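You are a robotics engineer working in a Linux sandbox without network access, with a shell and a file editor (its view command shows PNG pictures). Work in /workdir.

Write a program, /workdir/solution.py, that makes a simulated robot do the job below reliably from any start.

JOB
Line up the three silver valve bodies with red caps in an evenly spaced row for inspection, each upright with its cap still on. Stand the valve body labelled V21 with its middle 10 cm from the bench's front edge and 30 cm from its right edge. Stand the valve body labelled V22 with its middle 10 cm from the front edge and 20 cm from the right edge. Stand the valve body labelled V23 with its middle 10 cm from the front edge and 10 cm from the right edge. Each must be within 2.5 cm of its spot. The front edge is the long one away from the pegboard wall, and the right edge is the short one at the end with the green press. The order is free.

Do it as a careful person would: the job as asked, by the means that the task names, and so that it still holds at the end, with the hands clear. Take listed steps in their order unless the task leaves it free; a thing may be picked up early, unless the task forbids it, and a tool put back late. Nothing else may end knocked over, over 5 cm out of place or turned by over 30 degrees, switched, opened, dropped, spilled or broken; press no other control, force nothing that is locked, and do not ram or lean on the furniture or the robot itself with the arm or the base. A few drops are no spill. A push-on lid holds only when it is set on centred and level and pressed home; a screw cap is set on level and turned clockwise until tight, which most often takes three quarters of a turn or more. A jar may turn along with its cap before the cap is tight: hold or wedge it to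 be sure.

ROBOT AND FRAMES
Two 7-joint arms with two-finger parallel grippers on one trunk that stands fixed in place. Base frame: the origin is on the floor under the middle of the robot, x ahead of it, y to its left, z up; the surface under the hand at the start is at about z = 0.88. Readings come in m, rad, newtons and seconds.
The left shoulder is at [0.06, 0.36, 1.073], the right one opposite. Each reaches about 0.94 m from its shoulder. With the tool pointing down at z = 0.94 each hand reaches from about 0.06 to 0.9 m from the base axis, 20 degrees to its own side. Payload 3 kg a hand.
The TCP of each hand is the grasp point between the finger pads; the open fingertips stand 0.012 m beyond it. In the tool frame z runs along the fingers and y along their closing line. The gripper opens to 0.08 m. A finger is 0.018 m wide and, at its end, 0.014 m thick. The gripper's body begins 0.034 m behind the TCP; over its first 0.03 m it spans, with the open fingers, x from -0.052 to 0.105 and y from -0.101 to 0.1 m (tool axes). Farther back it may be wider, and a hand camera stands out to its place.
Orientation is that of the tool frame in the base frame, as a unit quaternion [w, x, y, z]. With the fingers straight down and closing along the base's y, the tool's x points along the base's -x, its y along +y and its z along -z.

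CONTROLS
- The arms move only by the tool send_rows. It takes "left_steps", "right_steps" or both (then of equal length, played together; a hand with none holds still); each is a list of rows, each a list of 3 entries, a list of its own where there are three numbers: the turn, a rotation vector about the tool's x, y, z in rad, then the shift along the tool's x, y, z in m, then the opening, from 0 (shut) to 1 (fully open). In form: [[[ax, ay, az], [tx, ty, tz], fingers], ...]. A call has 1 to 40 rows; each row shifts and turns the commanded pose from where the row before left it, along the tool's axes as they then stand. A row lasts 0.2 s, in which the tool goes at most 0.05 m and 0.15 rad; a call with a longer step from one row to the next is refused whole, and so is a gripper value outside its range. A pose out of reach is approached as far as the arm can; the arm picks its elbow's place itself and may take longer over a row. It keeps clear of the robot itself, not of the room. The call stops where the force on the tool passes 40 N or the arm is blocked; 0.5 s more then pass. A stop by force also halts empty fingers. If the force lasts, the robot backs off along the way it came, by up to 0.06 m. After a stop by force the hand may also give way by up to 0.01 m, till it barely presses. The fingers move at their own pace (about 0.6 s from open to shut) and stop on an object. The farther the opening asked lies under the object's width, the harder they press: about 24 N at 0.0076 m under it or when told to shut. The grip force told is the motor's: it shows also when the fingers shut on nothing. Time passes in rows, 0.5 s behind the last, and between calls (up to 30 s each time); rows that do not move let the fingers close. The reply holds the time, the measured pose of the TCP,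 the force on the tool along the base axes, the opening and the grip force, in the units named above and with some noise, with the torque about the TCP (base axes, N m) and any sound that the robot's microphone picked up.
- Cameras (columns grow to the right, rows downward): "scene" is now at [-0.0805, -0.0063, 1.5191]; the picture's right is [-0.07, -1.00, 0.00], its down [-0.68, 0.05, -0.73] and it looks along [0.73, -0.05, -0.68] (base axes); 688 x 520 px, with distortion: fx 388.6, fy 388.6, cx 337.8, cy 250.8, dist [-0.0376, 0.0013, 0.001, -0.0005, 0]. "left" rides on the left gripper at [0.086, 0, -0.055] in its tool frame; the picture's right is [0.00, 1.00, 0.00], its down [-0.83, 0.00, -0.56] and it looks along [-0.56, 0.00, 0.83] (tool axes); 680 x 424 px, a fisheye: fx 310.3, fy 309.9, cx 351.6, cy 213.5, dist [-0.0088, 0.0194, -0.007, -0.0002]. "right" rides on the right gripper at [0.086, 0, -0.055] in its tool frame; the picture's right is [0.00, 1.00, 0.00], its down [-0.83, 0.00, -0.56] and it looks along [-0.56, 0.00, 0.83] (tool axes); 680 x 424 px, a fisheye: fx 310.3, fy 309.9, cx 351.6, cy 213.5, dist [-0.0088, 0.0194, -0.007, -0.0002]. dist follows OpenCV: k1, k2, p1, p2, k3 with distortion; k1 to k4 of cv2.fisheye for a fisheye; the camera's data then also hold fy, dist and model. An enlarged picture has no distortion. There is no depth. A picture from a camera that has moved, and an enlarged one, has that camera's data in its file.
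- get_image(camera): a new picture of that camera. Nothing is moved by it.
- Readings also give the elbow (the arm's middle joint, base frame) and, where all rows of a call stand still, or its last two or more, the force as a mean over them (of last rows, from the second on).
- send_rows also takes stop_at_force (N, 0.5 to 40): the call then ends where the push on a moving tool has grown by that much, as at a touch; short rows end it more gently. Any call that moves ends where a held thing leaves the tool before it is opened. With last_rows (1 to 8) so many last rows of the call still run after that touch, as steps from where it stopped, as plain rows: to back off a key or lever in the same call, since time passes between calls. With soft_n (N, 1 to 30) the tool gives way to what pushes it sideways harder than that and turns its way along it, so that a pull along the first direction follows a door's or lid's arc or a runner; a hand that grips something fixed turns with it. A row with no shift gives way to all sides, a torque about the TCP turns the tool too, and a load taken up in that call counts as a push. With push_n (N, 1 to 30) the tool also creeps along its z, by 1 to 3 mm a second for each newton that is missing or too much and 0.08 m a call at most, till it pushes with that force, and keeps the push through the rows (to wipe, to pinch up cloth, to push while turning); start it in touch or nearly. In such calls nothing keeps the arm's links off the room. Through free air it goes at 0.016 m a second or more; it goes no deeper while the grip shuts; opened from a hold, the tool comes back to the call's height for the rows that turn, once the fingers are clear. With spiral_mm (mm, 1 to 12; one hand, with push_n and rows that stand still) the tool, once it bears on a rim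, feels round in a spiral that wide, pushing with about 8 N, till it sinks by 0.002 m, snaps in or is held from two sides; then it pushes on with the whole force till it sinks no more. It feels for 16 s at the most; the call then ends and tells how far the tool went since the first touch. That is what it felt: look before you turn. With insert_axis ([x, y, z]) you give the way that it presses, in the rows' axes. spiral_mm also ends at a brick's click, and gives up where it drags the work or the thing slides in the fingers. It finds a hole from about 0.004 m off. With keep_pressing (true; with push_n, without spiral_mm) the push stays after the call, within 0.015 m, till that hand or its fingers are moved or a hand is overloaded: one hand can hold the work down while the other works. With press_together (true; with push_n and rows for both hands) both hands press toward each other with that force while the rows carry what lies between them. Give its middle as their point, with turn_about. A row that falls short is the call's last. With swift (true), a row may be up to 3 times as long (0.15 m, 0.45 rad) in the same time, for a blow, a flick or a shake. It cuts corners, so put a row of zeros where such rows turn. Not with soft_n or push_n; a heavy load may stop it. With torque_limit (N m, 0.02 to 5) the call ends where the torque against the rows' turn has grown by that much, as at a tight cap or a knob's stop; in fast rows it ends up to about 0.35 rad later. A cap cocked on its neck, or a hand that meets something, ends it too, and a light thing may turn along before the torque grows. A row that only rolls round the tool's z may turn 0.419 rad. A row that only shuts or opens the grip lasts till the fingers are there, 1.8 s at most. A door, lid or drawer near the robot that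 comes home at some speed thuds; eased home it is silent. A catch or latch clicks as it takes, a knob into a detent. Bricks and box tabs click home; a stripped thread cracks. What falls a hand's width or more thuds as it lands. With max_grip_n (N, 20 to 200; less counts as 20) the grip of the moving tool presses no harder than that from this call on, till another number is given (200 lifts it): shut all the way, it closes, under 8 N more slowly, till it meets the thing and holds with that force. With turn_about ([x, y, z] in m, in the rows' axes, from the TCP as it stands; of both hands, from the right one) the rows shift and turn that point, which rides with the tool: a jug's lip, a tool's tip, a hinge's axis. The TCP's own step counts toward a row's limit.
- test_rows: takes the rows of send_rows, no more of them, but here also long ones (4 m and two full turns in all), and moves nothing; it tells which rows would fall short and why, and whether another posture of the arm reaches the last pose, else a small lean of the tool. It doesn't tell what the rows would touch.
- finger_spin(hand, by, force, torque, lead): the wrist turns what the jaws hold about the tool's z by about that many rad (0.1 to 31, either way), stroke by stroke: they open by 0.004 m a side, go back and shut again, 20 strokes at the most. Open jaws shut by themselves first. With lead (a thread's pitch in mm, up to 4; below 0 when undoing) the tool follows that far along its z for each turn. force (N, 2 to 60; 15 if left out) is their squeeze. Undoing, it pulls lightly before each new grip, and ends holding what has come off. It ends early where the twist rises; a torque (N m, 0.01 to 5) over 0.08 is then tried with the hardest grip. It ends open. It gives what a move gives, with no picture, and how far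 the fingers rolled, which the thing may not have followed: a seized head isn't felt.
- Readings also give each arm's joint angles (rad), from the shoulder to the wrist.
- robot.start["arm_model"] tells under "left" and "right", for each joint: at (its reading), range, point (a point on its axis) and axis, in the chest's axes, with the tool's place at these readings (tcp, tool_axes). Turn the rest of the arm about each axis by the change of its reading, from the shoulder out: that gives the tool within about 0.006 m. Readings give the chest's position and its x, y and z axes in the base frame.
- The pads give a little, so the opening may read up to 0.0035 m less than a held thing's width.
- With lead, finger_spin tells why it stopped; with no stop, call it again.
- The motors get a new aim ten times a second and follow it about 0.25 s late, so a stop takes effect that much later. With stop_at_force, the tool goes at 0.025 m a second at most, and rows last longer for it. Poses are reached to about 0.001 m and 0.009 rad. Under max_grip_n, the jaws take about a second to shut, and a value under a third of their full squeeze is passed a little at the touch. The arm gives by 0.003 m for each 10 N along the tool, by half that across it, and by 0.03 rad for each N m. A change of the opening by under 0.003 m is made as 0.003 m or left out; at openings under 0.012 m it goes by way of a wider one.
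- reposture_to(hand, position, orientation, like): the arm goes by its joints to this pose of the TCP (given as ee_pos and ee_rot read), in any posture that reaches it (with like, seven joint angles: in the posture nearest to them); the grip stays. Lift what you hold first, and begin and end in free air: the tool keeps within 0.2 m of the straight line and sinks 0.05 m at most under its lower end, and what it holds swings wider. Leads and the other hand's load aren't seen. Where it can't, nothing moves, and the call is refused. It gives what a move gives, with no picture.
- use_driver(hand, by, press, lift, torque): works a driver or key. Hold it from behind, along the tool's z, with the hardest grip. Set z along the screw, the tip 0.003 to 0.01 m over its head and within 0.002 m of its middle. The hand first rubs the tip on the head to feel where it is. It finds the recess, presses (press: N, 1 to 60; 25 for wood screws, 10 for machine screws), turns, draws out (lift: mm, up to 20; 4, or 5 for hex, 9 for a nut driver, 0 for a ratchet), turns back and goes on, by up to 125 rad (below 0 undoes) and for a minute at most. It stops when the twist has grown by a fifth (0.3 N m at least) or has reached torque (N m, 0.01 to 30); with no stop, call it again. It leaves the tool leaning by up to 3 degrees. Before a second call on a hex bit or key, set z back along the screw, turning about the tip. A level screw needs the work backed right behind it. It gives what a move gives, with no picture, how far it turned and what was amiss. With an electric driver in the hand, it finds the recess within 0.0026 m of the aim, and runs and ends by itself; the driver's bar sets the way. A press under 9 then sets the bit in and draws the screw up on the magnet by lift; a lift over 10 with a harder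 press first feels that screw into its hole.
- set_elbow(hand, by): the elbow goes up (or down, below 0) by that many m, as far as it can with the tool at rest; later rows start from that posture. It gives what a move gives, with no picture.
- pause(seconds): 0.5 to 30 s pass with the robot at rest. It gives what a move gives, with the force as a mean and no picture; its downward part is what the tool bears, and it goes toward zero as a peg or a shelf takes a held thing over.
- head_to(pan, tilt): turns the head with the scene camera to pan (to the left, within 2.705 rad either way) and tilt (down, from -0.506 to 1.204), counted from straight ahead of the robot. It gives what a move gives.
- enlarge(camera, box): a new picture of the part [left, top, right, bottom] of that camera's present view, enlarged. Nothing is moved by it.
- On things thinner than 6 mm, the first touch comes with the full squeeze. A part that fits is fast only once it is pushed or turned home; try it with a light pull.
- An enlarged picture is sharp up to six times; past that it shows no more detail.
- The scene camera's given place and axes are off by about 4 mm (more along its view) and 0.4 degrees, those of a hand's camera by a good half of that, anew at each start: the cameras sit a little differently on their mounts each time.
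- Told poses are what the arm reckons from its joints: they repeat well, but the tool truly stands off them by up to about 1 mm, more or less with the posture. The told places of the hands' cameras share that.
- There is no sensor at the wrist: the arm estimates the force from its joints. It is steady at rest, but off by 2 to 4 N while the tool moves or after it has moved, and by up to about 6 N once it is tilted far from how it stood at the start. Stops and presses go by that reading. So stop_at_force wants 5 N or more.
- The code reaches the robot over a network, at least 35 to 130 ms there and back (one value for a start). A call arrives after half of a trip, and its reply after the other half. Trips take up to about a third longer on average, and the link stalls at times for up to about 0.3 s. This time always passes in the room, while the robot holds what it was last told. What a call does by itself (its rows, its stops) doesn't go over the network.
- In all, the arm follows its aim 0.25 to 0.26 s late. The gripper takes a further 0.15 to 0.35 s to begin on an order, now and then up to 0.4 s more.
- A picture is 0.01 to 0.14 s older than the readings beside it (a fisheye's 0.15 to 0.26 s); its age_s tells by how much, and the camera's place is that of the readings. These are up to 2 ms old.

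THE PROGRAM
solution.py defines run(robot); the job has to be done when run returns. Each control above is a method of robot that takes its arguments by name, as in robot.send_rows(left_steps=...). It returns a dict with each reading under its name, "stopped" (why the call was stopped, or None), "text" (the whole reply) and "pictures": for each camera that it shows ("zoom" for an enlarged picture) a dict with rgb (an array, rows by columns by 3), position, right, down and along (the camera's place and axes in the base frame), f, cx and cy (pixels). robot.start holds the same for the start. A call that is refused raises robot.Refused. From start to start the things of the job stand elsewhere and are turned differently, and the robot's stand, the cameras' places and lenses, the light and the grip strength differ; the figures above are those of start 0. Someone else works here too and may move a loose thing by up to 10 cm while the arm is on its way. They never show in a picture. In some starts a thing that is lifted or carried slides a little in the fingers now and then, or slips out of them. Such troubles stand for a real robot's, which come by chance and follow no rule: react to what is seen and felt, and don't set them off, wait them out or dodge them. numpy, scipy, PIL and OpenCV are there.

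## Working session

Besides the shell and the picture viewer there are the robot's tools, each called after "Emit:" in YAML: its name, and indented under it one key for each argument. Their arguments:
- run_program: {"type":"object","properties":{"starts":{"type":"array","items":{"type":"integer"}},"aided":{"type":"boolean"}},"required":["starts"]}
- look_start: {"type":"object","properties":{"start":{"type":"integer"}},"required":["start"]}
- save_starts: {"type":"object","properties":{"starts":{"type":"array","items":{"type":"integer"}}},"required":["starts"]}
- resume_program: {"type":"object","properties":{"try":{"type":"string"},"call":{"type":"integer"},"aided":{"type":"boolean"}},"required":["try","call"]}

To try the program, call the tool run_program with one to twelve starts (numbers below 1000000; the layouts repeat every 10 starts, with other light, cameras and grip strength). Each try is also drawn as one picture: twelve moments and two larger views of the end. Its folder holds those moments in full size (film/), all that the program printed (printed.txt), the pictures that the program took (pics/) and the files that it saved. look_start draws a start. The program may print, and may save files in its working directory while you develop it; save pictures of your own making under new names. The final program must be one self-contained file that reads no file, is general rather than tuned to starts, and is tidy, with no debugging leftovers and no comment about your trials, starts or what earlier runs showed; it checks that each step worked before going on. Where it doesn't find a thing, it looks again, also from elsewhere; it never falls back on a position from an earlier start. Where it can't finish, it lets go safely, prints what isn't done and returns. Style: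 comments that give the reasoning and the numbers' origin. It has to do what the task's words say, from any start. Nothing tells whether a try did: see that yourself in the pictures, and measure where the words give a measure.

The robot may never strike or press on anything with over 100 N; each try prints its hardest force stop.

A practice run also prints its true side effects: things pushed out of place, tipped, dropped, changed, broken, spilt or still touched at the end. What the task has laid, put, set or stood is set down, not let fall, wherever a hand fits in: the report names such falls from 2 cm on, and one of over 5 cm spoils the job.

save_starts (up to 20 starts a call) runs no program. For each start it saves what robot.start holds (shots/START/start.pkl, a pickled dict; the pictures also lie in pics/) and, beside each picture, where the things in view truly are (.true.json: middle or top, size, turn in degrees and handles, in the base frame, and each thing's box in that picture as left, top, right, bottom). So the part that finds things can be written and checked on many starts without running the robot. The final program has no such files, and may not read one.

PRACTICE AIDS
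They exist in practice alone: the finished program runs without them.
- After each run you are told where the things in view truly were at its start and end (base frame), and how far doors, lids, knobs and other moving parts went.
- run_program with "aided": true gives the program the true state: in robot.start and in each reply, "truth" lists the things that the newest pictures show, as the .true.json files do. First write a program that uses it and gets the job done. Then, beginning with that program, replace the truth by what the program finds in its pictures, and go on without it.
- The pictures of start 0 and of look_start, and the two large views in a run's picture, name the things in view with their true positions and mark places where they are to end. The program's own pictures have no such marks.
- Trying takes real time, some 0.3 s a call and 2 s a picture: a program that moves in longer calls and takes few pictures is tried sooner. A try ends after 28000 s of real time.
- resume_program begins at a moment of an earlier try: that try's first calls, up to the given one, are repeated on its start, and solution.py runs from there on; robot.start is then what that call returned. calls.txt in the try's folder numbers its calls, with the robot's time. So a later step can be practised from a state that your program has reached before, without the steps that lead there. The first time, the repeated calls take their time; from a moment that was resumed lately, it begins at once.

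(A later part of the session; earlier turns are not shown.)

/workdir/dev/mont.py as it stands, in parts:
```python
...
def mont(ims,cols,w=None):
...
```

Emit:
run_program:
  starts: [104,105,106,107,108,109,110,111,112,113]
  aided: true

```text
start 104: the program ran to its end; ended at 191 s after 163 calls; force stops 0; side effects: none; picture: runs/008_start104/film.png
truly, at the start (base frame, m): dispensing valve body middle [0.549, 0.031, 0.916], turned -115.0 degrees; workbench top top [1.188, 0.439, 0.88], turned -135.0 degrees; dispensing valve body middle [0.606, 0.201, 0.916], turned -165.0 degrees; dispensing valve body middle [0.648, 0.088, 0.916], turned -135.0 degrees; press ram middle [0.619, -0.272, 1.043], slid to 0.0 (shut 0.0, open 0.026); bronze bush middle [0.468, -0.136, 0.912], slid to 0.0 (shut 0.0, open 0.01); dust cap middle [0.606, 0.2, 0.948], turned -165.0 degrees; press lever middle [0.621, -0.352, 1.164], turned to -0.0 degrees (shut 0.0, open 105.0); stem guide block middle [0.468, -0.136, 0.895], turned -141.0 degrees; bronze bush middle [0.532, -0.079, 0.912], slid to 0.0 (shut 0.0, open 0.01); stem guide block middle [0.532, -0.079, 0.895], turned -127.0 degrees; vent button middle [0.754, -0.159, 0.932], slid to -0.0 (shut 0.0, open 0.003); dust cap middle [0.549, 0.031, 0.948], turned -115.0 degrees; dust cap middle [0.648, 0.087, 0.948], turned -135.0 degrees; test button middle [0.799, -0.113, 0.932], slid to -0.0 (shut 0.0, open 0.003); pressure regulator knob middle [0.881, -0.106, 1.094], turned to 0.0 degrees (shut 0.0, open 270.0)
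truly, at the end (base frame, m): dispensing valve body middle [0.495, 0.075, 0.916], turned -135.0 degrees; workbench top top [1.188, 0.439, 0.88], turned -135.0 degrees; dispensing valve body middle [0.427, 0.003, 0.916], turned -135.0 degrees; dispensing valve body middle [0.354, -0.068, 0.916], turned -135.0 degrees; dust cap middle [0.427, 0.002, 0.948], turned -135.0 degrees; dust cap middle [0.495, 0.074, 0.948], turned -135.0 degrees; dust cap middle [0.355, -0.068, 0.948], turned -135.0 degrees; bronze bush middle [0.532, -0.079, 0.912], slid to 0.0 (shut 0.0, open 0.01); bronze bush middle [0.468, -0.136, 0.912], slid to 0.0 (shut 0.0, open 0.01); stem guide block middle [0.532, -0.079, 0.895], turned -127.0 degrees; stem guide block middle [0.468, -0.136, 0.895], turned -141.0 degrees; press ram middle [0.619, -0.272, 1.043], slid to 0.0 (shut 0.0, open 0.026); vent button middle [0.754, -0.159, 0.932], slid to -0.0 (shut 0.0, open 0.003); press lever middle [0.621, -0.352, 1.164], turned to -0.0 degrees (shut 0.0, open 105.0); test button middle [0.799, -0.113, 0.932], slid to -0.0 (shut 0.0, open 0.003); tester power switch middle [0.849, -0.054, 0.928], turned to -25.0 degrees (shut -25.0, open 25.0)
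truly, parts that move: press ram slides from 0 (shut) to 26 (open) mm: 0 at the start, 0 to 0 on the way, 0 at the end; bronze bush slides from 0 (shut) to 10 (open) mm: 0 at the start, 0 to 0 on the way, 0 at the end; press lever turns from 0 (shut) to 105 (open) degrees: -0 at the start, -0 to -0 on the way, -0 at the end; vent button slides from 0 (shut) to 3 (open) mm: -0 at the start, -0 to -0 on the way, -0 at the end; test button slides from 0 (shut) to 3 (open) mm: -0 at the start, -0 to -0 on the way, -0 at the end; pressure regulator knob turns from 0 (shut) to 270 (open) degrees: 0 at the start, 0 to 0 on the way, 0 at the end; tester power switch turns from -25 (shut) to 25 (open) degrees: -25 at the start, -25 to -25 on the way, -25 at the end; air valve lever turns from 0 (shut) to 90 (open) degrees: 0 at the start, 0 to 0 on the way, 0 at the end
V22: the carry ended early (stopped in row 7 (left hand): the held thing left the tool; the commanded pose is now the measured one)
V21: in place, 30.0 cm from the right edge, 9.7 from the front
V22: in place, 20.2 cm from the right edge, 10.1 from the front
V23: in place, 10.2 cm from the right edge, 9.9 from the front

start 105: the program ran to its end; ended at 232 s after 195 calls; force stops 0; side effects: none; picture: runs/008_start105/film.png
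truly, at the start (base frame, m): dispensing valve body middle [0.661, -0.017, 0.916], turned -115.0 degrees; workbench top top [1.223, 0.403, 0.88], turned -135.0 degrees; dispensing valve body middle [0.718, 0.153, 0.916], turned -165.0 degrees; dispensing valve body middle [0.76, 0.039, 0.916], turned -135.0 degrees; press ram middle [0.654, -0.308, 1.043], slid to 0.0 (shut 0.0, open 0.026); bronze bush middle [0.58, -0.184, 0.912], slid to 0.0 (shut 0.0, open 0.01); bronze bush middle [0.643, -0.127, 0.912], slid to 0.0 (shut 0.0, open 0.01); stem guide block middle [0.58, -0.184, 0.895], turned -141.0 degrees; stem guide block middle [0.643, -0.127, 0.895], turned -127.0 degrees; dust cap middle [0.661, -0.018, 0.948], turned -115.0 degrees; vent button middle [0.789, -0.194, 0.932], slid to -0.0 (shut 0.0, open 0.003); press lever middle [0.656, -0.388, 1.164], turned to -0.0 degrees (shut 0.0, open 105.0); test button middle [0.835, -0.149, 0.932], slid to -0.0 (shut 0.0, open 0.003); dust cap middle [0.718, 0.152, 0.948], turned -165.0 degrees; dust cap middle [0.76, 0.039, 0.948], turned -135.0 degrees; pressure regulator knob middle [0.916, -0.141, 1.094], turned to 0.0 degrees (shut 0.0, open 270.0)
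truly, at the end (base frame, m): dispensing valve body middle [0.529, 0.037, 0.916], turned -136.0 degrees; dispensing valve body middle [0.459, -0.034, 0.916], turned -135.0 degrees; dispensing valve body middle [0.39, -0.105, 0.916], turned -135.0 degrees; dust cap middle [0.46, -0.035, 0.948], turned -135.0 degrees; dust cap middle [0.39, -0.106, 0.948], turned -135.0 degrees; dust cap middle [0.53, 0.036, 0.948], turned -136.0 degrees; bronze bush middle [0.58, -0.184, 0.912], slid to 0.0 (shut 0.0, open 0.01); bronze bush middle [0.643, -0.127, 0.912], slid to 0.0 (shut 0.0, open 0.01); stem guide block middle [0.58, -0.184, 0.895], turned -141.0 degrees; stem guide block middle [0.643, -0.127, 0.895], turned -127.0 degrees; press ram middle [0.654, -0.308, 1.043], slid to 0.0 (shut 0.0, open 0.026); press lever middle [0.656, -0.388, 1.164], turned to -0.0 degrees (shut 0.0, open 105.0); vent button middle [0.789, -0.194, 0.932], slid to -0.0 (shut 0.0, open 0.003); test button middle [0.835, -0.149, 0.932], slid to -0.0 (shut 0.0, open 0.003); tester power switch middle [0.884, -0.089, 0.928], turned to -25.0 degrees (shut -25.0, open 25.0); pressure regulator knob middle [0.916, -0.141, 1.094], turned to 0.0 degrees (shut 0.0, open 270.0)
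truly, parts that move: press ram slides from 0 (shut) to 26 (open) mm: 0 at the start, 0 to 0 on the way, 0 at the end; bronze bush slides from 0 (shut) to 10 (open) mm: 0 at the start, 0 to 0 on the way, 0 at the end; vent button slides from 0 (shut) to 3 (open) mm: -0 at the start, -0 to -0 on the way, -0 at the end; press lever turns from 0 (shut) to 105 (open) degrees: -0 at the start, -0 to -0 on the way, -0 at the end; test button slides from 0 (shut) to 3 (open) mm: -0 at the start, -0 to -0 on the way, -0 at the end; pressure regulator knob turns from 0 (shut) to 270 (open) degrees: 0 at the start, 0 to 0 on the way, 0 at the end; tester power switch turns from -25 (shut) to 25 (open) degrees: -25 at the start, -25 to -25 on the way, -25 at the end; clamp pad slides from 0 (shut) to 3 (open) mm: -0 at the start, -0 to -0 on the way, -0 at the end
V22: the carry ended early (stopped in row 5 (left hand): the held thing left the tool; the commanded pose is now the measured one)
V23: the carry ended early (stopped in row 4 (left hand): the held thing left the tool; the commanded pose is now the measured one)
V21: in place, 29.9 cm from the right edge, 9.8 from the front
V22: in place, 20.0 cm from the right edge, 9.9 from the front
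V23: in place, 10.1 cm from the right edge, 10.1 from the front

start 106: the program ran to its end; ended at 183 s after 135 calls; force stops 0; side effects: none; picture: runs/008_start106/film.png
truly, at the start (base frame, m): dispensing valve body middle [0.579, -0.07, 0.916], turned -115.0 degrees; workbench top top [1.153, 0.403, 0.88], turned -135.0 degrees; dispensing valve body middle [0.636, 0.1, 0.916], turned -165.0 degrees; dispensing valve body middle [0.678, -0.014, 0.916], turned -135.0 degrees; press ram middle [0.583, -0.307, 1.043], slid to 0.0 (shut 0.0, open 0.026); press lever middle [0.586, -0.388, 1.164], turned to -0.0 degrees (shut 0.0, open 105.0); dust cap middle [0.636, 0.099, 0.948], turned -165.0 degrees; bronze bush middle [0.499, -0.237, 0.912], slid to 0.0 (shut 0.0, open 0.01); stem guide block middle [0.499, -0.237, 0.895], turned -141.0 degrees; bronze bush middle [0.562, -0.18, 0.912], slid to 0.0 (shut 0.0, open 0.01); stem guide block middle [0.562, -0.18, 0.895], turned -127.0 degrees; dust cap middle [0.58, -0.071, 0.948], turned -115.0 degrees; vent button middle [0.719, -0.194, 0.932], slid to -0.0 (shut 0.0, open 0.003); dust cap middle [0.679, -0.014, 0.948], turned -135.0 degrees; hex key middle [0.795, 0.096, 0.881], turned -130.0 degrees; test button middle [0.764, -0.149, 0.932], slid to -0.0 (shut 0.0, open 0.003)
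truly, at the end (base frame, m): dispensing valve body middle [0.459, 0.038, 0.916], turned -135.0 degrees; dispensing valve body middle [0.389, -0.034, 0.916], turned -135.0 degrees; dispensing valve body middle [0.318, -0.104, 0.916], turned -135.0 degrees; dust cap middle [0.389, -0.034, 0.948], turned -135.0 degrees; dust cap middle [0.459, 0.037, 0.948], turned -135.0 degrees; dust cap middle [0.318, -0.105, 0.948], turned -135.0 degrees; bronze bush middle [0.562, -0.18, 0.912], slid to 0.0 (shut 0.0, open 0.01); bronze bush middle [0.499, -0.237, 0.912], slid to 0.0 (shut 0.0, open 0.01); stem guide block middle [0.562, -0.18, 0.895], turned -127.0 degrees; stem guide block middle [0.499, -0.237, 0.895], turned -141.0 degrees; press ram middle [0.583, -0.307, 1.043], slid to 0.0 (shut 0.0, open 0.026); vent button middle [0.719, -0.194, 0.932], slid to -0.0 (shut 0.0, open 0.003); press lever middle [0.586, -0.388, 1.164], turned to -0.0 degrees (shut 0.0, open 105.0); test button middle [0.764, -0.149, 0.932], slid to -0.0 (shut 0.0, open 0.003); tester power switch middle [0.813, -0.089, 0.928], turned to -25.0 degrees (shut -25.0, open 25.0); pressure regulator knob middle [0.846, -0.141, 1.094], turned to 0.0 degrees (shut 0.0, open 270.0)
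truly, parts that move: press ram slides from 0 (shut) to 26 (open) mm: 0 at the start, 0 to 0 on the way, 0 at the end; press lever turns from 0 (shut) to 105 (open) degrees: -0 at the start, -0 to -0 on the way, -0 at the end; bronze bush slides from 0 (shut) to 10 (open) mm: 0 at the start, 0 to 0 on the way, 0 at the end; vent button slides from 0 (shut) to 3 (open) mm: -0 at the start, -0 to -0 on the way, -0 at the end; test button slides from 0 (shut) to 3 (open) mm: -0 at the start, -0 to -0 on the way, -0 at the end; pressure regulator knob turns from 0 (shut) to 270 (open) degrees: 0 at the start, 0 to 0 on the way, 0 at the end; tester power switch turns from -25 (shut) to 25 (open) degrees: -25 at the start, -25 to -25 on the way, -25 at the end; clamp pad slides from 0 (shut) to 3 (open) mm: -0 at the start, -0 to -0 on the way, -0 at the end
V21: in place, 30.0 cm from the right edge, 9.8 from the front
V22: in place, 20.0 cm from the right edge, 9.9 from the front
V23: in place, 10.1 cm from the right edge, 9.8 from the front

start 107: the program ran to its end; ended at 169 s after 137 calls; force stops 0; side effects: none; picture: runs/008_start107/film.png
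truly, at the start (base frame, m): dispensing valve body middle [0.516, -0.092, 0.916], turned -115.0 degrees; workbench top top [1.153, 0.403, 0.88], turned -135.0 degrees; dispensing valve body middle [0.573, 0.078, 0.916], turned -165.0 degrees; dispensing valve body middle [0.615, -0.035, 0.916], turned -135.0 degrees; press ram middle [0.583, -0.308, 1.043], slid to 0.0 (shut 0.0, open 0.026); dust cap middle [0.573, 0.078, 0.948], turned -165.0 degrees; press lever middle [0.585, -0.388, 1.164], turned to -0.0 degrees (shut 0.0, open 105.0); bronze bush middle [0.435, -0.258, 0.912], slid to 0.0 (shut 0.0, open 0.01); bronze bush middle [0.499, -0.202, 0.912], slid to 0.0 (shut 0.0, open 0.01); dust cap middle [0.516, -0.092, 0.948], turned -115.0 degrees; stem guide block middle [0.435, -0.258, 0.895], turned -141.0 degrees; stem guide block middle [0.499, -0.202, 0.895], turned -127.0 degrees; dust cap middle [0.615, -0.035, 0.948], turned -135.0 degrees; vent button middle [0.719, -0.194, 0.932], slid to -0.0 (shut 0.0, open 0.003); hex key middle [0.795, 0.095, 0.881], turned -130.0 degrees; test button middle [0.764, -0.149, 0.932], slid to -0.0 (shut 0.0, open 0.003)
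truly, at the end (base frame, m): dispensing valve body middle [0.457, 0.037, 0.916], turned -135.0 degrees; dispensing valve body middle [0.386, -0.035, 0.916], turned -136.0 degrees; dispensing valve body middle [0.315, -0.104, 0.916], turned -135.0 degrees; dust cap middle [0.386, -0.035, 0.948], turned -136.0 degrees; dust cap middle [0.315, -0.105, 0.948], turned -135.0 degrees; dust cap middle [0.458, 0.036, 0.948], turned -135.0 degrees; bronze bush middle [0.499, -0.202, 0.912], slid to 0.0 (shut 0.0, open 0.01); stem guide block middle [0.499, -0.202, 0.895], turned -127.0 degrees; bronze bush middle [0.435, -0.258, 0.912], slid to 0.0 (shut 0.0, open 0.01); stem guide block middle [0.435, -0.258, 0.895], turned -141.0 degrees; press ram middle [0.583, -0.308, 1.043], slid to 0.0 (shut 0.0, open 0.026); press lever middle [0.585, -0.388, 1.164], turned to -0.0 degrees (shut 0.0, open 105.0); vent button middle [0.719, -0.194, 0.932], slid to -0.0 (shut 0.0, open 0.003); test button middle [0.764, -0.149, 0.932], slid to -0.0 (shut 0.0, open 0.003); tester power switch middle [0.813, -0.089, 0.928], turned to -25.0 degrees (shut -25.0, open 25.0)
truly, parts that move: press ram slides from 0 (shut) to 26 (open) mm: 0 at the start, 0 to 0 on the way, 0 at the end; press lever turns from 0 (shut) to 105 (open) degrees: -0 at the start, -0 to -0 on the way, -0 at the end; bronze bush slides from 0 (shut) to 10 (open) mm: 0 at the start, 0 to 0 on the way, 0 at the end; vent button slides from 0 (shut) to 3 (open) mm: -0 at the start, -0 to -0 on the way, -0 at the end; test button slides from 0 (shut) to 3 (open) mm: -0 at the start, -0 to -0 on the way, -0 at the end; pressure regulator knob turns from 0 (shut) to 270 (open) degrees: 0 at the start, 0 to 0 on the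 way, 0 at the end; tester power switch turns from -25 (shut) to 25 (open) degrees: -25 at the start, -25 to -25 on the way, -25 at the end; clamp pad slides from 0 (shut) to 3 (open) mm: -0 at the start, -0 to -0 on the way, -0 at the end
V21: in place, 29.9 cm from the right edge, 9.8 from the front
V22: in place, 19.9 cm from the right edge, 9.9 from the front
V23: in place, 9.9 cm from the right edge, 9.7 from the front

start 108: the program ran to its end; ended at 226 s after 189 calls; force stops 0; side effects: none; picture: runs/008_start108/film.png
truly, at the start (base frame, m): dispensing valve body middle [0.509, 0.0, 0.916], turned -115.0 degrees; workbench top top [1.153, 0.403, 0.88], turned -135.0 degrees; dispensing valve body middle [0.566, 0.17, 0.916], turned -165.0 degrees; dispensing valve body middle [0.608, 0.056, 0.916], turned -135.0 degrees; press ram middle [0.583, -0.307, 1.043], slid to 0.0 (shut 0.0, open 0.026); dust cap middle [0.566, 0.169, 0.948], turned -165.0 degrees; press lever middle [0.586, -0.388, 1.164], turned to -0.0 degrees (shut 0.0, open 105.0); dust cap middle [0.609, 0.056, 0.948], turned -135.0 degrees; dust cap middle [0.51, -0.001, 0.948], turned -115.0 degrees; bronze bush middle [0.492, -0.11, 0.912], slid to 0.0 (shut 0.0, open 0.01); vent button middle [0.719, -0.194, 0.932], slid to -0.0 (shut 0.0, open 0.003); stem guide block middle [0.492, -0.11, 0.895], turned -127.0 degrees; bronze bush middle [0.429, -0.167, 0.912], slid to 0.0 (shut 0.0, open 0.01); stem guide block middle [0.429, -0.167, 0.895], turned -141.0 degrees; pressure regulator knob middle [0.846, -0.141, 1.094], turned to 0.0 degrees (shut 0.0, open 270.0); test button middle [0.764, -0.149, 0.932], slid to -0.0 (shut 0.0, open 0.003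)
truly, at the end (base frame, m): dispensing valve body middle [0.455, 0.033, 0.916], turned -135.0 degrees; dispensing valve body middle [0.386, -0.037, 0.916], turned -135.0 degrees; dispensing valve body middle [0.314, -0.108, 0.916], turned -135.0 degrees; dust cap middle [0.386, -0.038, 0.948], turned -136.0 degrees; dust cap middle [0.456, 0.032, 0.948], turned -135.0 degrees; dust cap middle [0.315, -0.108, 0.948], turned -135.0 degrees; bronze bush middle [0.492, -0.11, 0.912], slid to 0.0 (shut 0.0, open 0.01); bronze bush middle [0.429, -0.167, 0.912], slid to 0.0 (shut 0.0, open 0.01); stem guide block middle [0.492, -0.11, 0.895], turned -127.0 degrees; stem guide block middle [0.429, -0.167, 0.895], turned -141.0 degrees; press ram middle [0.583, -0.307, 1.043], slid to 0.0 (shut 0.0, open 0.026); press lever middle [0.586, -0.388, 1.164], turned to -0.0 degrees (shut 0.0, open 105.0); vent button middle [0.719, -0.194, 0.932], slid to -0.0 (shut 0.0, open 0.003); test button middle [0.764, -0.149, 0.932], slid to -0.0 (shut 0.0, open 0.003); tester power switch middle [0.813, -0.089, 0.928], turned to -25.0 degrees (shut -25.0, open 25.0); pressure regulator knob middle [0.846, -0.141, 1.094], turned to 0.0 degrees (shut 0.0, open 270.0)
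truly, parts that move: press ram slides from 0 (shut) to 26 (open) mm: 0 at the start, 0 to 0 on the way, 0 at the end; press lever turns from 0 (shut) to 105 (open) degrees: -0 at the start, -0 to -0 on the way, -0 at the end; bronze bush slides from 0 (shut) to 10 (open) mm: 0 at the start, 0 to 0 on the way, 0 at the end; vent button slides from 0 (shut) to 3 (open) mm: -0 at the start, -0 to -0 on the way, -0 at the end; pressure regulator knob turns from 0 (shut) to 270 (open) degrees: 0 at the start, 0 to 0 on the way, 0 at the end; test button slides from 0 (shut) to 3 (open) mm: -0 at the start, -0 to -0 on the way, -0 at the end; tester power switch turns from -25 (shut) to 25 (open) degrees: -25 at the start, -25 to -25 on the way, -25 at the end; top tool cabinet drawer slides from 0 (shut) to 475 (open) mm: 0 at the start, 0 to 0 on the way, 0 at the end
V22: the carry ended early (the grip changed)
V22: the carry ended early (stopped in row 11 (left hand): the held thing left the tool; the commanded pose is now the measured one)
V21: in place, 29.7 cm from the right edge, 10.0 from the front
V22: in place, 19.8 cm from the right edge, 10.0 from the front
V23: in place, 9.8 cm from the right edge, 9.9 from the front

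start 109: the program ran to its end; ended at 206 s after 165 calls; force stops 0; side effects: none; picture: runs/008_start109/film.png
truly, at the start (base frame, m): dispensing valve body middle [0.607, 0.0, 0.916], turned -115.0 degrees; workbench top top [1.153, 0.403, 0.88], turned -135.0 degrees; dispensing valve body middle [0.664, 0.171, 0.916], turned -165.0 degrees; dispensing valve body middle [0.707, 0.057, 0.916], turned -135.0 degrees; press ram middle [0.583, -0.307, 1.043], slid to 0.0 (shut 0.0, open 0.026); press lever middle [0.586, -0.388, 1.164], turned to -0.0 degrees (shut 0.0, open 105.0); dust cap middle [0.665, 0.17, 0.948], turned -165.0 degrees; bronze bush middle [0.527, -0.166, 0.912], slid to 0.0 (shut 0.0, open 0.01); bronze bush middle [0.59, -0.109, 0.912], slid to 0.0 (shut 0.0, open 0.01); stem guide block middle [0.527, -0.166, 0.895], turned -141.0 degrees; vent button middle [0.719, -0.194, 0.932], slid to -0.0 (shut 0.0, open 0.003); stem guide block middle [0.59, -0.109, 0.895], turned -127.0 degrees; dust cap middle [0.608, 0.0, 0.948], turned -115.0 degrees; pressure regulator knob middle [0.846, -0.141, 1.094], turned to 0.0 degrees (shut 0.0, open 270.0); test button middle [0.764, -0.149, 0.932], slid to -0.0 (shut 0.0, open 0.003); dust cap middle [0.707, 0.057, 0.948], turned -135.0 degrees
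truly, at the end (base frame, m): dispensing valve body middle [0.459, 0.035, 0.916], turned -136.0 degrees; workbench top top [1.153, 0.403, 0.88], turned -135.0 degrees; dispensing valve body middle [0.386, -0.036, 0.916], turned -135.0 degrees; dispensing valve body middle [0.317, -0.106, 0.916], turned -135.0 degrees; dust cap middle [0.387, -0.036, 0.948], turned -135.0 degrees; dust cap middle [0.459, 0.034, 0.948], turned -136.0 degrees; dust cap middle [0.317, -0.107, 0.948], turned -135.0 degrees; bronze bush middle [0.527, -0.166, 0.912], slid to 0.0 (shut 0.0, open 0.01); stem guide block middle [0.527, -0.166, 0.895], turned -141.0 degrees; bronze bush middle [0.59, -0.109, 0.912], slid to 0.0 (shut 0.0, open 0.01); stem guide block middle [0.59, -0.109, 0.895], turned -127.0 degrees; press ram middle [0.583, -0.307, 1.043], slid to 0.0 (shut 0.0, open 0.026); press lever middle [0.586, -0.388, 1.164], turned to -0.0 degrees (shut 0.0, open 105.0); vent button middle [0.719, -0.194, 0.932], slid to -0.0 (shut 0.0, open 0.003); test button middle [0.764, -0.149, 0.932], slid to -0.0 (shut 0.0, open 0.003); tester power switch middle [0.813, -0.089, 0.928], turned to -25.0 degrees (shut -25.0, open 25.0)
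truly, parts that move: press ram slides from 0 (shut) to 26 (open) mm: 0 at the start, 0 to 0 on the way, 0 at the end; press lever turns from 0 (shut) to 105 (open) degrees: -0 at the start, -0 to -0 on the way, -0 at the end; bronze bush slides from 0 (shut) to 10 (open) mm: 0 at the start, 0 to 0 on the way, 0 at the end; vent button slides from 0 (shut) to 3 (open) mm: -0 at the start, -0 to -0 on the way, -0 at the end; pressure regulator knob turns from 0 (shut) to 270 (open) degrees: 0 at the start, 0 to 0 on the way, 0 at the end; test button slides from 0 (shut) to 3 (open) mm: -0 at the start, -0 to -0 on the way, -0 at the end; tester power switch turns from -25 (shut) to 25 (open) degrees: -25 at the start, -25 to -25 on the way, -25 at the end; clamp pad slides from 0 (shut) to 3 (open) mm: -0 at the start, -0 to -0 on the way, -0 at the end
V22: the carry ended early (stopped in row 15 (left hand): the held thing left the tool; the commanded pose is now the measured one)
V21: in place, 29.6 cm from the right edge, 10.0 from the front
V22: in place, 19.6 cm from the right edge, 9.9 from the front
V23: in place, 9.8 cm from the right edge, 9.9 from the front

start 110: the program ran to its end; ended at 174 s after 133 calls; force stops 0; side effects: none; picture: runs/008_start110/film.png
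truly, at the start (base frame, m): dispensing valve body middle [0.618, 0.011, 0.916], turned -115.0 degrees; workbench top top [1.188, 0.439, 0.88], turned -135.0 degrees; dispensing valve body middle [0.675, 0.181, 0.916], turned -165.0 degrees; dispensing valve body middle [0.717, 0.068, 0.916], turned -135.0 degrees; press ram middle [0.619, -0.272, 1.043], slid to 0.0 (shut 0.0, open 0.026); press lever middle [0.621, -0.352, 1.164], turned to -0.0 degrees (shut 0.0, open 105.0); bronze bush middle [0.537, -0.155, 0.912], slid to 0.0 (shut 0.0, open 0.01); dust cap middle [0.675, 0.18, 0.948], turned -165.0 degrees; stem guide block middle [0.537, -0.155, 0.895], turned -141.0 degrees; bronze bush middle [0.601, -0.099, 0.912], slid to 0.0 (shut 0.0, open 0.01); stem guide block middle [0.601, -0.099, 0.895], turned -127.0 degrees; dust cap middle [0.619, 0.011, 0.948], turned -115.0 degrees; dust cap middle [0.718, 0.067, 0.948], turned -135.0 degrees; vent button middle [0.754, -0.159, 0.932], slid to -0.0 (shut 0.0, open 0.003); test button middle [0.799, -0.113, 0.932], slid to -0.0 (shut 0.0, open 0.003); pressure regulator knob middle [0.881, -0.106, 1.094], turned to 0.0 degrees (shut 0.0, open 270.0)
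truly, at the end (base frame, m): dispensing valve body middle [0.491, 0.07, 0.916], turned -135.0 degrees; workbench top top [1.188, 0.439, 0.88], turned -135.0 degrees; dispensing valve body middle [0.421, -0.002, 0.916], turned -135.0 degrees; dispensing valve body middle [0.35, -0.073, 0.916], turned -135.0 degrees; dust cap middle [0.421, -0.002, 0.948], turned -135.0 degrees; dust cap middle [0.492, 0.069, 0.948], turned -135.0 degrees; dust cap middle [0.35, -0.073, 0.948], turned -135.0 degrees; bronze bush middle [0.537, -0.155, 0.912], slid to 0.0 (shut 0.0, open 0.01); bronze bush middle [0.601, -0.099, 0.912], slid to 0.0 (shut 0.0, open 0.01); stem guide block middle [0.537, -0.155, 0.895], turned -141.0 degrees; stem guide block middle [0.601, -0.099, 0.895], turned -127.0 degrees; press ram middle [0.619, -0.272, 1.043], slid to 0.0 (shut 0.0, open 0.026); press lever middle [0.621, -0.352, 1.164], turned to -0.0 degrees (shut 0.0, open 105.0); vent button middle [0.754, -0.159, 0.932], slid to -0.0 (shut 0.0, open 0.003); test button middle [0.799, -0.113, 0.932], slid to -0.0 (shut 0.0, open 0.003); tester power switch middle [0.849, -0.054, 0.928], turned to -25.0 degrees (shut -25.0, open 25.0)
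truly, parts that move: press ram slides from 0 (shut) to 26 (open) mm: 0 at the start, 0 to 0 on the way, 0 at the end; press lever turns from 0 (shut) to 105 (open) degrees: -0 at the start, -0 to -0 on the way, -0 at the end; bronze bush slides from 0 (shut) to 10 (open) mm: 0 at the start, 0 to 0 on the way, 0 at the end; vent button slides from 0 (shut) to 3 (open) mm: -0 at the start, -0 to -0 on the way, -0 at the end; test button slides from 0 (shut) to 3 (open) mm: -0 at the start, -0 to -0 on the way, -0 at the end; pressure regulator knob turns from 0 (shut) to 270 (open) degrees: 0 at the start, 0 to 0 on the way, 0 at the end; tester power switch turns from -25 (shut) to 25 (open) degrees: -25 at the start, -25 to -25 on the way, -25 at the end; clamp pad slides from 0 (shut) to 3 (open) mm: -0 at the start, -0 to -0 on the way, -0 at the end
V21: in place, 30.1 cm from the right edge, 9.9 from the front
V22: in place, 19.9 cm from the right edge, 10.1 from the front
V23: in place, 9.8 cm from the right edge, 10.0 from the front

start 111: the program ran to its end; ended at 258 s after 219 calls; force stops 0; side effects: none; picture: runs/008_start111/film.png
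truly, at the start (base frame, m): dispensing valve body middle [0.65, 0.0, 0.916], turned -115.0 degrees; workbench top top [1.223, 0.474, 0.88], turned -135.0 degrees; dispensing valve body middle [0.707, 0.171, 0.916], turned -165.0 degrees; dispensing valve body middle [0.749, 0.057, 0.916], turned -135.0 degrees; press ram middle [0.654, -0.237, 1.043], slid to 0.0 (shut 0.0, open 0.026); press lever middle [0.656, -0.317, 1.164], turned to -0.0 degrees (shut 0.0, open 105.0); bronze bush middle [0.569, -0.166, 0.912], slid to 0.0 (shut 0.0, open 0.01); bronze bush middle [0.633, -0.109, 0.912], slid to 0.0 (shut 0.0, open 0.01); stem guide block middle [0.569, -0.166, 0.895], turned -141.0 degrees; stem guide block middle [0.633, -0.109, 0.895], turned -127.0 degrees; dust cap middle [0.707, 0.17, 0.948], turned -165.0 degrees; dust cap middle [0.651, 0.0, 0.948], turned -115.0 degrees; vent button middle [0.79, -0.123, 0.932], slid to -0.0 (shut 0.0, open 0.003); test button middle [0.835, -0.078, 0.932], slid to -0.0 (shut 0.0, open 0.003); pressure regulator knob middle [0.916, -0.071, 1.094], turned to 0.0 degrees (shut 0.0, open 270.0); dust cap middle [0.75, 0.057, 0.948], turned -135.0 degrees
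truly, at the end (base frame, m): dispensing valve body middle [0.528, 0.109, 0.916], turned -135.0 degrees; workbench top top [1.223, 0.474, 0.88], turned -135.0 degrees; dispensing valve body middle [0.459, 0.037, 0.916], turned -134.0 degrees; dispensing valve body middle [0.389, -0.035, 0.916], turned -135.0 degrees; dust cap middle [0.459, 0.036, 0.948], turned -134.0 degrees; dust cap middle [0.529, 0.108, 0.948], turned -135.0 degrees; dust cap middle [0.39, -0.036, 0.948], turned -135.0 degrees; bronze bush middle [0.633, -0.109, 0.912], slid to 0.0 (shut 0.0, open 0.01); bronze bush middle [0.569, -0.166, 0.912], slid to 0.0 (shut 0.0, open 0.01); stem guide block middle [0.633, -0.109, 0.895], turned -127.0 degrees; stem guide block middle [0.569, -0.166, 0.895], turned -141.0 degrees; press ram middle [0.654, -0.237, 1.043], slid to 0.0 (shut 0.0, open 0.026); press lever middle [0.656, -0.317, 1.164], turned to -0.0 degrees (shut 0.0, open 105.0); test button middle [0.835, -0.078, 0.932], slid to -0.0 (shut 0.0, open 0.003); tester power switch middle [0.884, -0.018, 0.928], turned to -25.0 degrees (shut -25.0, open 25.0); pressure regulator knob middle [0.916, -0.071, 1.094], turned to 0.0 degrees (shut 0.0, open 270.0)
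truly, parts that move: press ram slides from 0 (shut) to 26 (open) mm: 0 at the start, 0 to 0 on the way, 0 at the end; press lever turns from 0 (shut) to 105 (open) degrees: -0 at the start, -0 to -0 on the way, -0 at the end; bronze bush slides from 0 (shut) to 10 (open) mm: 0 at the start, 0 to 0 on the way, 0 at the end; vent button slides from 0 (shut) to 3 (open) mm: -0 at the start, -0 to -0 on the way, -0 at the end; test button slides from 0 (shut) to 3 (open) mm: -0 at the start, -0 to -0 on the way, -0 at the end; pressure regulator knob turns from 0 (shut) to 270 (open) degrees: 0 at the start, 0 to 0 on the way, 0 at the end; tester power switch turns from -25 (shut) to 25 (open) degrees: -25 at the start, -25 to -25 on the way, -25 at the end; clamp pad slides from 0 (shut) to 3 (open) mm: -0 at the start, -0 to -0 on the way, -0 at the end
V21: the carry ended early (stopped in row 1 (left hand): the held thing left the tool; the commanded pose is now the measured one)
V23: the carry ended early (stopped in row 11 (left hand): the held thing left the tool; the commanded pose is now the measured one)
V23: the carry ended early (stopped in row 6 (left hand): the held thing left the tool; the commanded pose is now the measured one)
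V21: in place, 30.2 cm from the right edge, 9.8 from the front
V22: in place, 20.1 cm from the right edge, 10.0 from the front
V23: in place, 10.0 cm from the right edge, 10.1 from the front

start 112: the program ran to its end; ended at 308 s after 261 calls; force stops 0; side effects: none; picture: runs/008_start112/film.png
truly, at the start (base frame, m): dispensing valve body middle [0.628, -0.05, 0.916], turned -115.0 degrees; workbench top top [1.259, 0.439, 0.88], turned -135.0 degrees; dispensing valve body middle [0.685, 0.12, 0.916], turned -165.0 degrees; dispensing valve body middle [0.727, 0.007, 0.916], turned -135.0 degrees; press lever middle [0.692, -0.352, 1.164], turned to -0.0 degrees (shut 0.0, open 105.0); press ram middle [0.689, -0.272, 1.043], slid to 0.0 (shut 0.0, open 0.026); dust cap middle [0.685, 0.12, 0.948], turned -165.0 degrees; bronze bush middle [0.547, -0.216, 0.912], slid to 0.0 (shut 0.0, open 0.01); stem guide block middle [0.547, -0.216, 0.895], turned -141.0 degrees; bronze bush middle [0.611, -0.16, 0.912], slid to 0.0 (shut 0.0, open 0.01); stem guide block middle [0.611, -0.16, 0.895], turned -127.0 degrees; dust cap middle [0.629, -0.05, 0.948], turned -115.0 degrees; dust cap middle [0.728, 0.007, 0.948], turned -135.0 degrees; hex key middle [0.902, 0.131, 0.881], turned -130.0 degrees; vent button middle [0.825, -0.159, 0.932], slid to -0.0 (shut 0.0, open 0.003); test button middle [0.87, -0.113, 0.932], slid to -0.0 (shut 0.0, open 0.003)
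truly, at the end (base frame, m): dispensing valve body middle [0.564, 0.069, 0.916], turned -135.0 degrees; dispensing valve body middle [0.493, -0.002, 0.916], turned -135.0 degrees; dispensing valve body middle [0.42, -0.072, 0.916], turned -135.0 degrees; dust cap middle [0.493, -0.002, 0.948], turned -135.0 degrees; dust cap middle [0.565, 0.068, 0.948], turned -135.0 degrees; dust cap middle [0.421, -0.072, 0.948], turned -135.0 degrees; bronze bush middle [0.611, -0.16, 0.912], slid to 0.0 (shut 0.0, open 0.01); stem guide block middle [0.611, -0.16, 0.895], turned -127.0 degrees; bronze bush middle [0.547, -0.216, 0.912], slid to 0.0 (shut 0.0, open 0.01); stem guide block middle [0.547, -0.216, 0.895], turned -141.0 degrees; press ram middle [0.689, -0.272, 1.043], slid to 0.0 (shut 0.0, open 0.026); press lever middle [0.692, -0.352, 1.164], turned to -0.0 degrees (shut 0.0, open 105.0); vent button middle [0.825, -0.159, 0.932], slid to -0.0 (shut 0.0, open 0.003); test button middle [0.87, -0.113, 0.932], slid to -0.0 (shut 0.0, open 0.003); tester power switch middle [0.919, -0.054, 0.928], turned to -25.0 degrees (shut -25.0, open 25.0); pressure regulator knob middle [0.952, -0.106, 1.094], turned to 0.0 degrees (shut 0.0, open 270.0)
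truly, parts that move: press lever turns from 0 (shut) to 105 (open) degrees: -0 at the start, -0 to -0 on the way, -0 at the end; press ram slides from 0 (shut) to 26 (open) mm: 0 at the start, 0 to 0 on the way, 0 at the end; bronze bush slides from 0 (shut) to 10 (open) mm: 0 at the start, 0 to 0 on the way, 0 at the end; vent button slides from 0 (shut) to 3 (open) mm: -0 at the start, -0 to -0 on the way, -0 at the end; test button slides from 0 (shut) to 3 (open) mm: -0 at the start, -0 to -0 on the way, -0 at the end; tester power switch turns from -25 (shut) to 25 (open) degrees: -25 at the start, -25 to -25 on the way, -25 at the end; pressure regulator knob turns from 0 (shut) to 270 (open) degrees: 0 at the start, 0 to 0 on the way, 0 at the end; clamp pad slides from 0 (shut) to 3 (open) mm: -0 at the start, -0 to -0 on the way, -0 at the end
V22: the carry ended early (stopped in row 6 (left hand): the held thing left the tool; the commanded pose is now the measured one)
V22: the carry ended early (the grip changed)
V22: the carry ended early (stopped in row 11 (left hand): the held thing left the tool; the commanded pose is now the measured one)
V23: the carry ended early (stopped in row 12 (left hand): the held thing left the tool; the commanded pose is now the measured one)
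V23: the carry ended early (stopped in row 8 (left hand): the held thing left the tool; the commanded pose is now the measured one)
V21: in place, 29.9 cm from the right edge, 10.1 from the front
V22: in place, 19.9 cm from the right edge, 10.1 from the front
V23: in place, 9.8 cm from the right edge, 9.9 from the front

start 113: the program ran to its end; ended at 191 s after 139 calls; force stops 0; side effects: none; picture: runs/008_start113/film.png
truly, at the start (base frame, m): dispensing valve body middle [0.617, 0.01, 0.916], turned -115.0 degrees; workbench top top [1.153, 0.403, 0.88], turned -135.0 degrees; dispensing valve body middle [0.674, 0.18, 0.916], turned -165.0 degrees; dispensing valve body middle [0.716, 0.066, 0.916], turned -135.0 degrees; press ram middle [0.583, -0.307, 1.043], slid to 0.0 (shut 0.0, open 0.026); bronze bush middle [0.536, -0.157, 0.912], slid to 0.0 (shut 0.0, open 0.01); press lever middle [0.586, -0.388, 1.164], turned to -0.0 degrees (shut 0.0, open 105.0); stem guide block middle [0.536, -0.157, 0.895], turned -141.0 degrees; bronze bush middle [0.6, -0.1, 0.912], slid to 0.0 (shut 0.0, open 0.01); stem guide block middle [0.6, -0.1, 0.895], turned -127.0 degrees; dust cap middle [0.674, 0.179, 0.948], turned -165.0 degrees; vent button middle [0.719, -0.194, 0.932], slid to -0.0 (shut 0.0, open 0.003); dust cap middle [0.617, 0.009, 0.948], turned -115.0 degrees; test button middle [0.764, -0.149, 0.932], slid to -0.0 (shut 0.0, open 0.003); pressure regulator knob middle [0.846, -0.141, 1.094], turned to 0.0 degrees (shut 0.0, open 270.0); dust cap middle [0.716, 0.066, 0.948], turned -135.0 degrees
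truly, at the end (base frame, m): dispensing valve body middle [0.46, 0.036, 0.916], turned -135.0 degrees; dispensing valve body middle [0.39, -0.034, 0.916], turned -135.0 degrees; dispensing valve body middle [0.317, -0.104, 0.916], turned -135.0 degrees; dust cap middle [0.39, -0.034, 0.948], turned -135.0 degrees; dust cap middle [0.318, -0.104, 0.948], turned -135.0 degrees; dust cap middle [0.46, 0.035, 0.948], turned -135.0 degrees; bronze bush middle [0.536, -0.157, 0.912], slid to 0.0 (shut 0.0, open 0.01); stem guide block middle [0.536, -0.157, 0.895], turned -141.0 degrees; bronze bush middle [0.6, -0.1, 0.912], slid to 0.0 (shut 0.0, open 0.01); stem guide block middle [0.6, -0.1, 0.895], turned -127.0 degrees; press ram middle [0.583, -0.307, 1.043], slid to 0.0 (shut 0.0, open 0.026); press lever middle [0.586, -0.388, 1.164], turned to -0.0 degrees (shut 0.0, open 105.0); vent button middle [0.719, -0.194, 0.932], slid to -0.0 (shut 0.0, open 0.003); test button middle [0.764, -0.149, 0.932], slid to -0.0 (shut 0.0, open 0.003); tester power switch middle [0.813, -0.089, 0.928], turned to -25.0 degrees (shut -25.0, open 25.0); pressure regulator knob middle [0.846, -0.141, 1.094], turned to 0.0 degrees (shut 0.0, open 270.0)
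truly, parts that move: press ram slides from 0 (shut) to 26 (open) mm: 0 at the start, 0 to 0 on the way, 0 at the end; bronze bush slides from 0 (shut) to 10 (open) mm: 0 at the start, 0 to 0 on the way, 0 at the end; press lever turns from 0 (shut) to 105 (open) degrees: -0 at the start, -0 to -0 on the way, -0 at the end; vent button slides from 0 (shut) to 3 (open) mm: -0 at the start, -0 to -0 on the way, -0 at the end; test button slides from 0 (shut) to 3 (open) mm: -0 at the start, -0 to -0 on the way, -0 at the end; pressure regulator knob turns from 0 (shut) to 270 (open) degrees: 0 at the start, 0 to 0 on the way, 0 at the end; tester power switch turns from -25 (shut) to 25 (open) degrees: -25 at the start, -25 to -25 on the way, -25 at the end; clamp pad slides from 0 (shut) to 3 (open) mm: -0 at the start, -0 to -0 on the way, -0 at the end
V21: in place, 30.0 cm from the right edge, 10.0 from the front
V22: in place, 20.0 cm from the right edge, 10.1 from the front
V23: in place, 9.9 cm from the right edge, 9.9 from the front
```

```bash
cd /workdir && cat > dev/slips.py <<'EOF'
import sys,glob,re,numpy as np
for f in sorted(glob.glob(sys.argv[1]+'/log.txt')):
    L=open(f).read().split('\n'); print(f[5:-8]); ev=[]
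    for i,l in enumerate(L):
        if l.startswith('      valve'):
            p=L[i-1]
            d=[float(x) for x in re.search(r'\[(.*?)\]',l).group(1).split()]
            ev.append(dict(t=float(re.search(r't=([\d.]+)',p).group(1)),n=int(re.search(r'n=(\d+)',p).group(1)),o=float(re.search(r'open=([\d.]+)',p).group(1)),g=float(re.search(r'grip=([\d.-]+)',p).group(1)),d=d,yaw=float(re.search(r'yaw ([-\d.]+)',l).group(1)),tilt=int(re.search(r"'tilt': (\d+)",l).group(1)),foot=float(re.search(r"z': \[([\d.]+)",l).group(1)),F=re.search(r'F=\[(.*?)\]',p).group(1),left='left the tool' in p,call=int(p.split()[0])))
    for a,b in zip(ev,ev[1:]):
        if b['call']-a['call']==2 and (b['left'] or abs(b['d'][2]-a['d'][2])>2.5 or abs(b['o']-a['o'])>0.0005 or b['tilt']>2):
            print('   c%d g=%.0f->%.0f o=%.4f d=%s->%s dyaw=%.0f tilt=%d foot=%.3f F=%s %s'%(b['call'],a['g'],b['g'],b['o'],a['d'],b['d'],b['yaw']-a['yaw'],b['tilt'],b['foot'],' '.join(b['F'].split()),'LEFT' if b['left'] else ''))
EOF
python3 dev/slips.py 'runs/008_*'
```

```text
008_start104
   c77 g=40->0 o=0.0289 d=[0.0, 0.8, -11.4]->[1.0, 7.4, -40.6] dyaw=1 tilt=0 foot=0.880 F=0.1 -1.1 0. LEFT
008_start105
   c39 g=40->39 o=0.0376 d=[0.3, 1.9, -11.1]->[-0.1, 1.5, -17.6] dyaw=4 tilt=0 foot=0.903 F=3.6 0.4 -5.7 
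   c43 g=39->0 o=0.0291 d=[0.2, 1.5, -17.3]->[16.3, -7.7, -40.9] dyaw=-19 tilt=0 foot=0.880 F=2.1 2.7 0.3 LEFT
   c139 g=40->0 o=0.0289 d=[0.0, 2.0, -11.8]->[4.5, 1.9, -40.4] dyaw=-2 tilt=0 foot=0.880 F=2.3 0.9 -0.2 LEFT
008_start106
008_start107
008_start108
   c41 g=25->26 o=0.0379 d=[-1.3, 1.8, -10.1]->[-2.1, 1.8, -12.9] dyaw=0 tilt=1 foot=0.907 F=0.2 0.2 -3.7 
   c75 g=26->24 o=0.0355 d=[-1.0, 3.4, -9.3]->[-0.7, 2.7, -25.9] dyaw=1 tilt=1 foot=0.894 F=0.9 1.4 -2.8 
   c105 g=27->0 o=0.0286 d=[-0.4, 2.5, -10.4]->[4.9, 9.6, -38.8] dyaw=8 tilt=12 foot=0.880 F=1.1 1.7 1.3 LEFT
008_start109
   c39 g=32->1 o=0.0291 d=[-1.5, 2.4, -10.9]->[-0.3, 5.4, -40.5] dyaw=2 tilt=0 foot=0.880 F=0. 2.4 -0.2 LEFT
008_start110
008_start111
   c73 g=23->0 o=0.0381 d=[-1.3, 0.6, -10.2]->[-1.6, -0.5, -41.5] dyaw=-9 tilt=1 foot=0.881 F=0.7 -0.3 -0.4 
   c75 g=0->0 o=0.0288 d=[-1.6, -0.5, -41.5]->[0.6, -0.4, -39.7] dyaw=-1 tilt=0 foot=0.880 F=0.3 0.6 -0.3 LEFT
   c139 g=24->0 o=0.0288 d=[-1.4, 1.7, -9.2]->[-0.1, 0.6, -41.5] dyaw=1 tilt=0 foot=0.880 F=0.6 1. -0.9 LEFT
   c165 g=24->0 o=0.0288 d=[-0.5, 0.6, -10.6]->[10.8, -7.9, -40.3] dyaw=3 tilt=0 foot=0.880 F=-0.1 -1.2 -0.3 LEFT
008_start112
   c31 g=38->0 o=0.0290 d=[0.6, 0.0, -10.0]->[3.2, 2.0, -39.7] dyaw=1 tilt=0 foot=0.880 F=0.4 1.3 -0.6 LEFT
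   c57 g=38->34 o=0.0353 d=[0.7, 0.0, -9.9]->[1.1, 0.9, -23.4] dyaw=0 tilt=0 foot=0.896 F=0.9 0.8 -2.7 
   c89 g=36->0 o=0.0294 d=[1.2, -0.3, -10.9]->[-11.8, 46.8, -40.0] dyaw=5 tilt=0 foot=0.880 F=0.6 -0.2 0.8 LEFT
   c184 g=39->39 o=0.0380 d=[1.1, 1.3, -9.0]->[1.2, 1.2, -14.8] dyaw=0 tilt=1 foot=0.905 F=0.7 1.7 -3.1 
   c186 g=39->1 o=0.0290 d=[1.2, 1.2, -14.8]->[-2.4, 8.1, -40.2] dyaw=0 tilt=0 foot=0.880 F=1.8 1.7 1. LEFT
   c215 g=38->0 o=0.0290 d=[2.1, 0.1, -9.1]->[-14.8, 18.6, -40.2] dyaw=3 tilt=0 foot=0.880 F=0.6 0.5 1.8 LEFT
008_start113
```

```bash
cd /workdir && cat > dev/moved.py <<'EOF'
import sys,glob,re,json,numpy as np
for f in sorted(glob.glob(sys.argv[1]+'/log.txt')):
    s=int(re.search(r'start(\d+)',f).group(1))
    T=json.load(open('shots/%d/pics/000_scene.true.json'%(s%10))) if glob.glob('shots/%d/pics/000_scene.true.json'%(s%10)) else json.load(open(glob.glob('shots/%d/**/*scene*.true.json'%(s%10),recursive=True)[0]))
    T=T if isinstance(T,list) else T.get('things',T)
    known=[np.array(t['centre'][:2]) for t in T if t['name']=='dispensing valve body']
    L=open(f).read().split('\n'); out=[]; last=None
    for i,l in enumerate(L):
        if l.startswith('      valve'):
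            p=L[i-1]
            d=np.array([float(x) for x in re.search(r'\[(.*?)\]',l).group(1).split()])[:2]/1000
            pos=np.array([float(x) for x in re.search(r'pos=\[(.*?)\]',p).group(1).split()])[:2]+d
            if ' n=1 ' in p and '0.926' in p or ' n=1 ' in p and re.search(r'9\.2\d+e-01|0\.92',p):
                k=int(np.argmin([np.linalg.norm(pos-q) for q in known])); out.append(int(1000*np.linalg.norm(pos-known[k])))
            known[k]=pos
    print(s,out)
EOF
python3 dev/moved.py 'runs/008_*'
```

```text
104 [2, 2, 1, 0]
105 [1, 1, 0, 0, 1]
106 [0, 0, 1]
107 [1, 1, 0]
108 [1, 1, 1, 6, 3]
109 [1, 1, 1, 2]
110 [1, 0, 0]
111 [2, 1, 1, 1, 1, 1]
112 [0, 0, 0, 1, 0, 1, 0, 0]
113 [0, 1, 0]
```

```bash
cd /workdir && ls runs/008_start106/pics | head -20 | tr '\n' ' '; python3 - <<'EOF'
import cv2,glob,sys
sys.path.insert(0,'dev'); from mont import mont
ims=[]
for s in (106,111):
    f=sorted(glob.glob(f'runs/008_start{s}/pics/*_scene.png'))[2]
    im=cv2.imread(f)[10:330,200:620]
    ims.append(cv2.resize(im,None,fx=2.2,fy=2.2,interpolation=cv2.INTER_CUBIC))
cv2.imwrite('dev/a.png',mont(ims,2))
EOF
```

```text
000_left.json 000_left.png 000_right.json 000_right.png 000_scene.json 000_scene.png 013_scene.json 013_scene.png 017_left.json 017_left.png 020_scene.json 020_scene.png 021_zoom.json 021_zoom.png 022_zoom.json 022_zoom.png 023_zoom.json 023_zoom.png 024_zoom.json 024_zoom.png 
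```

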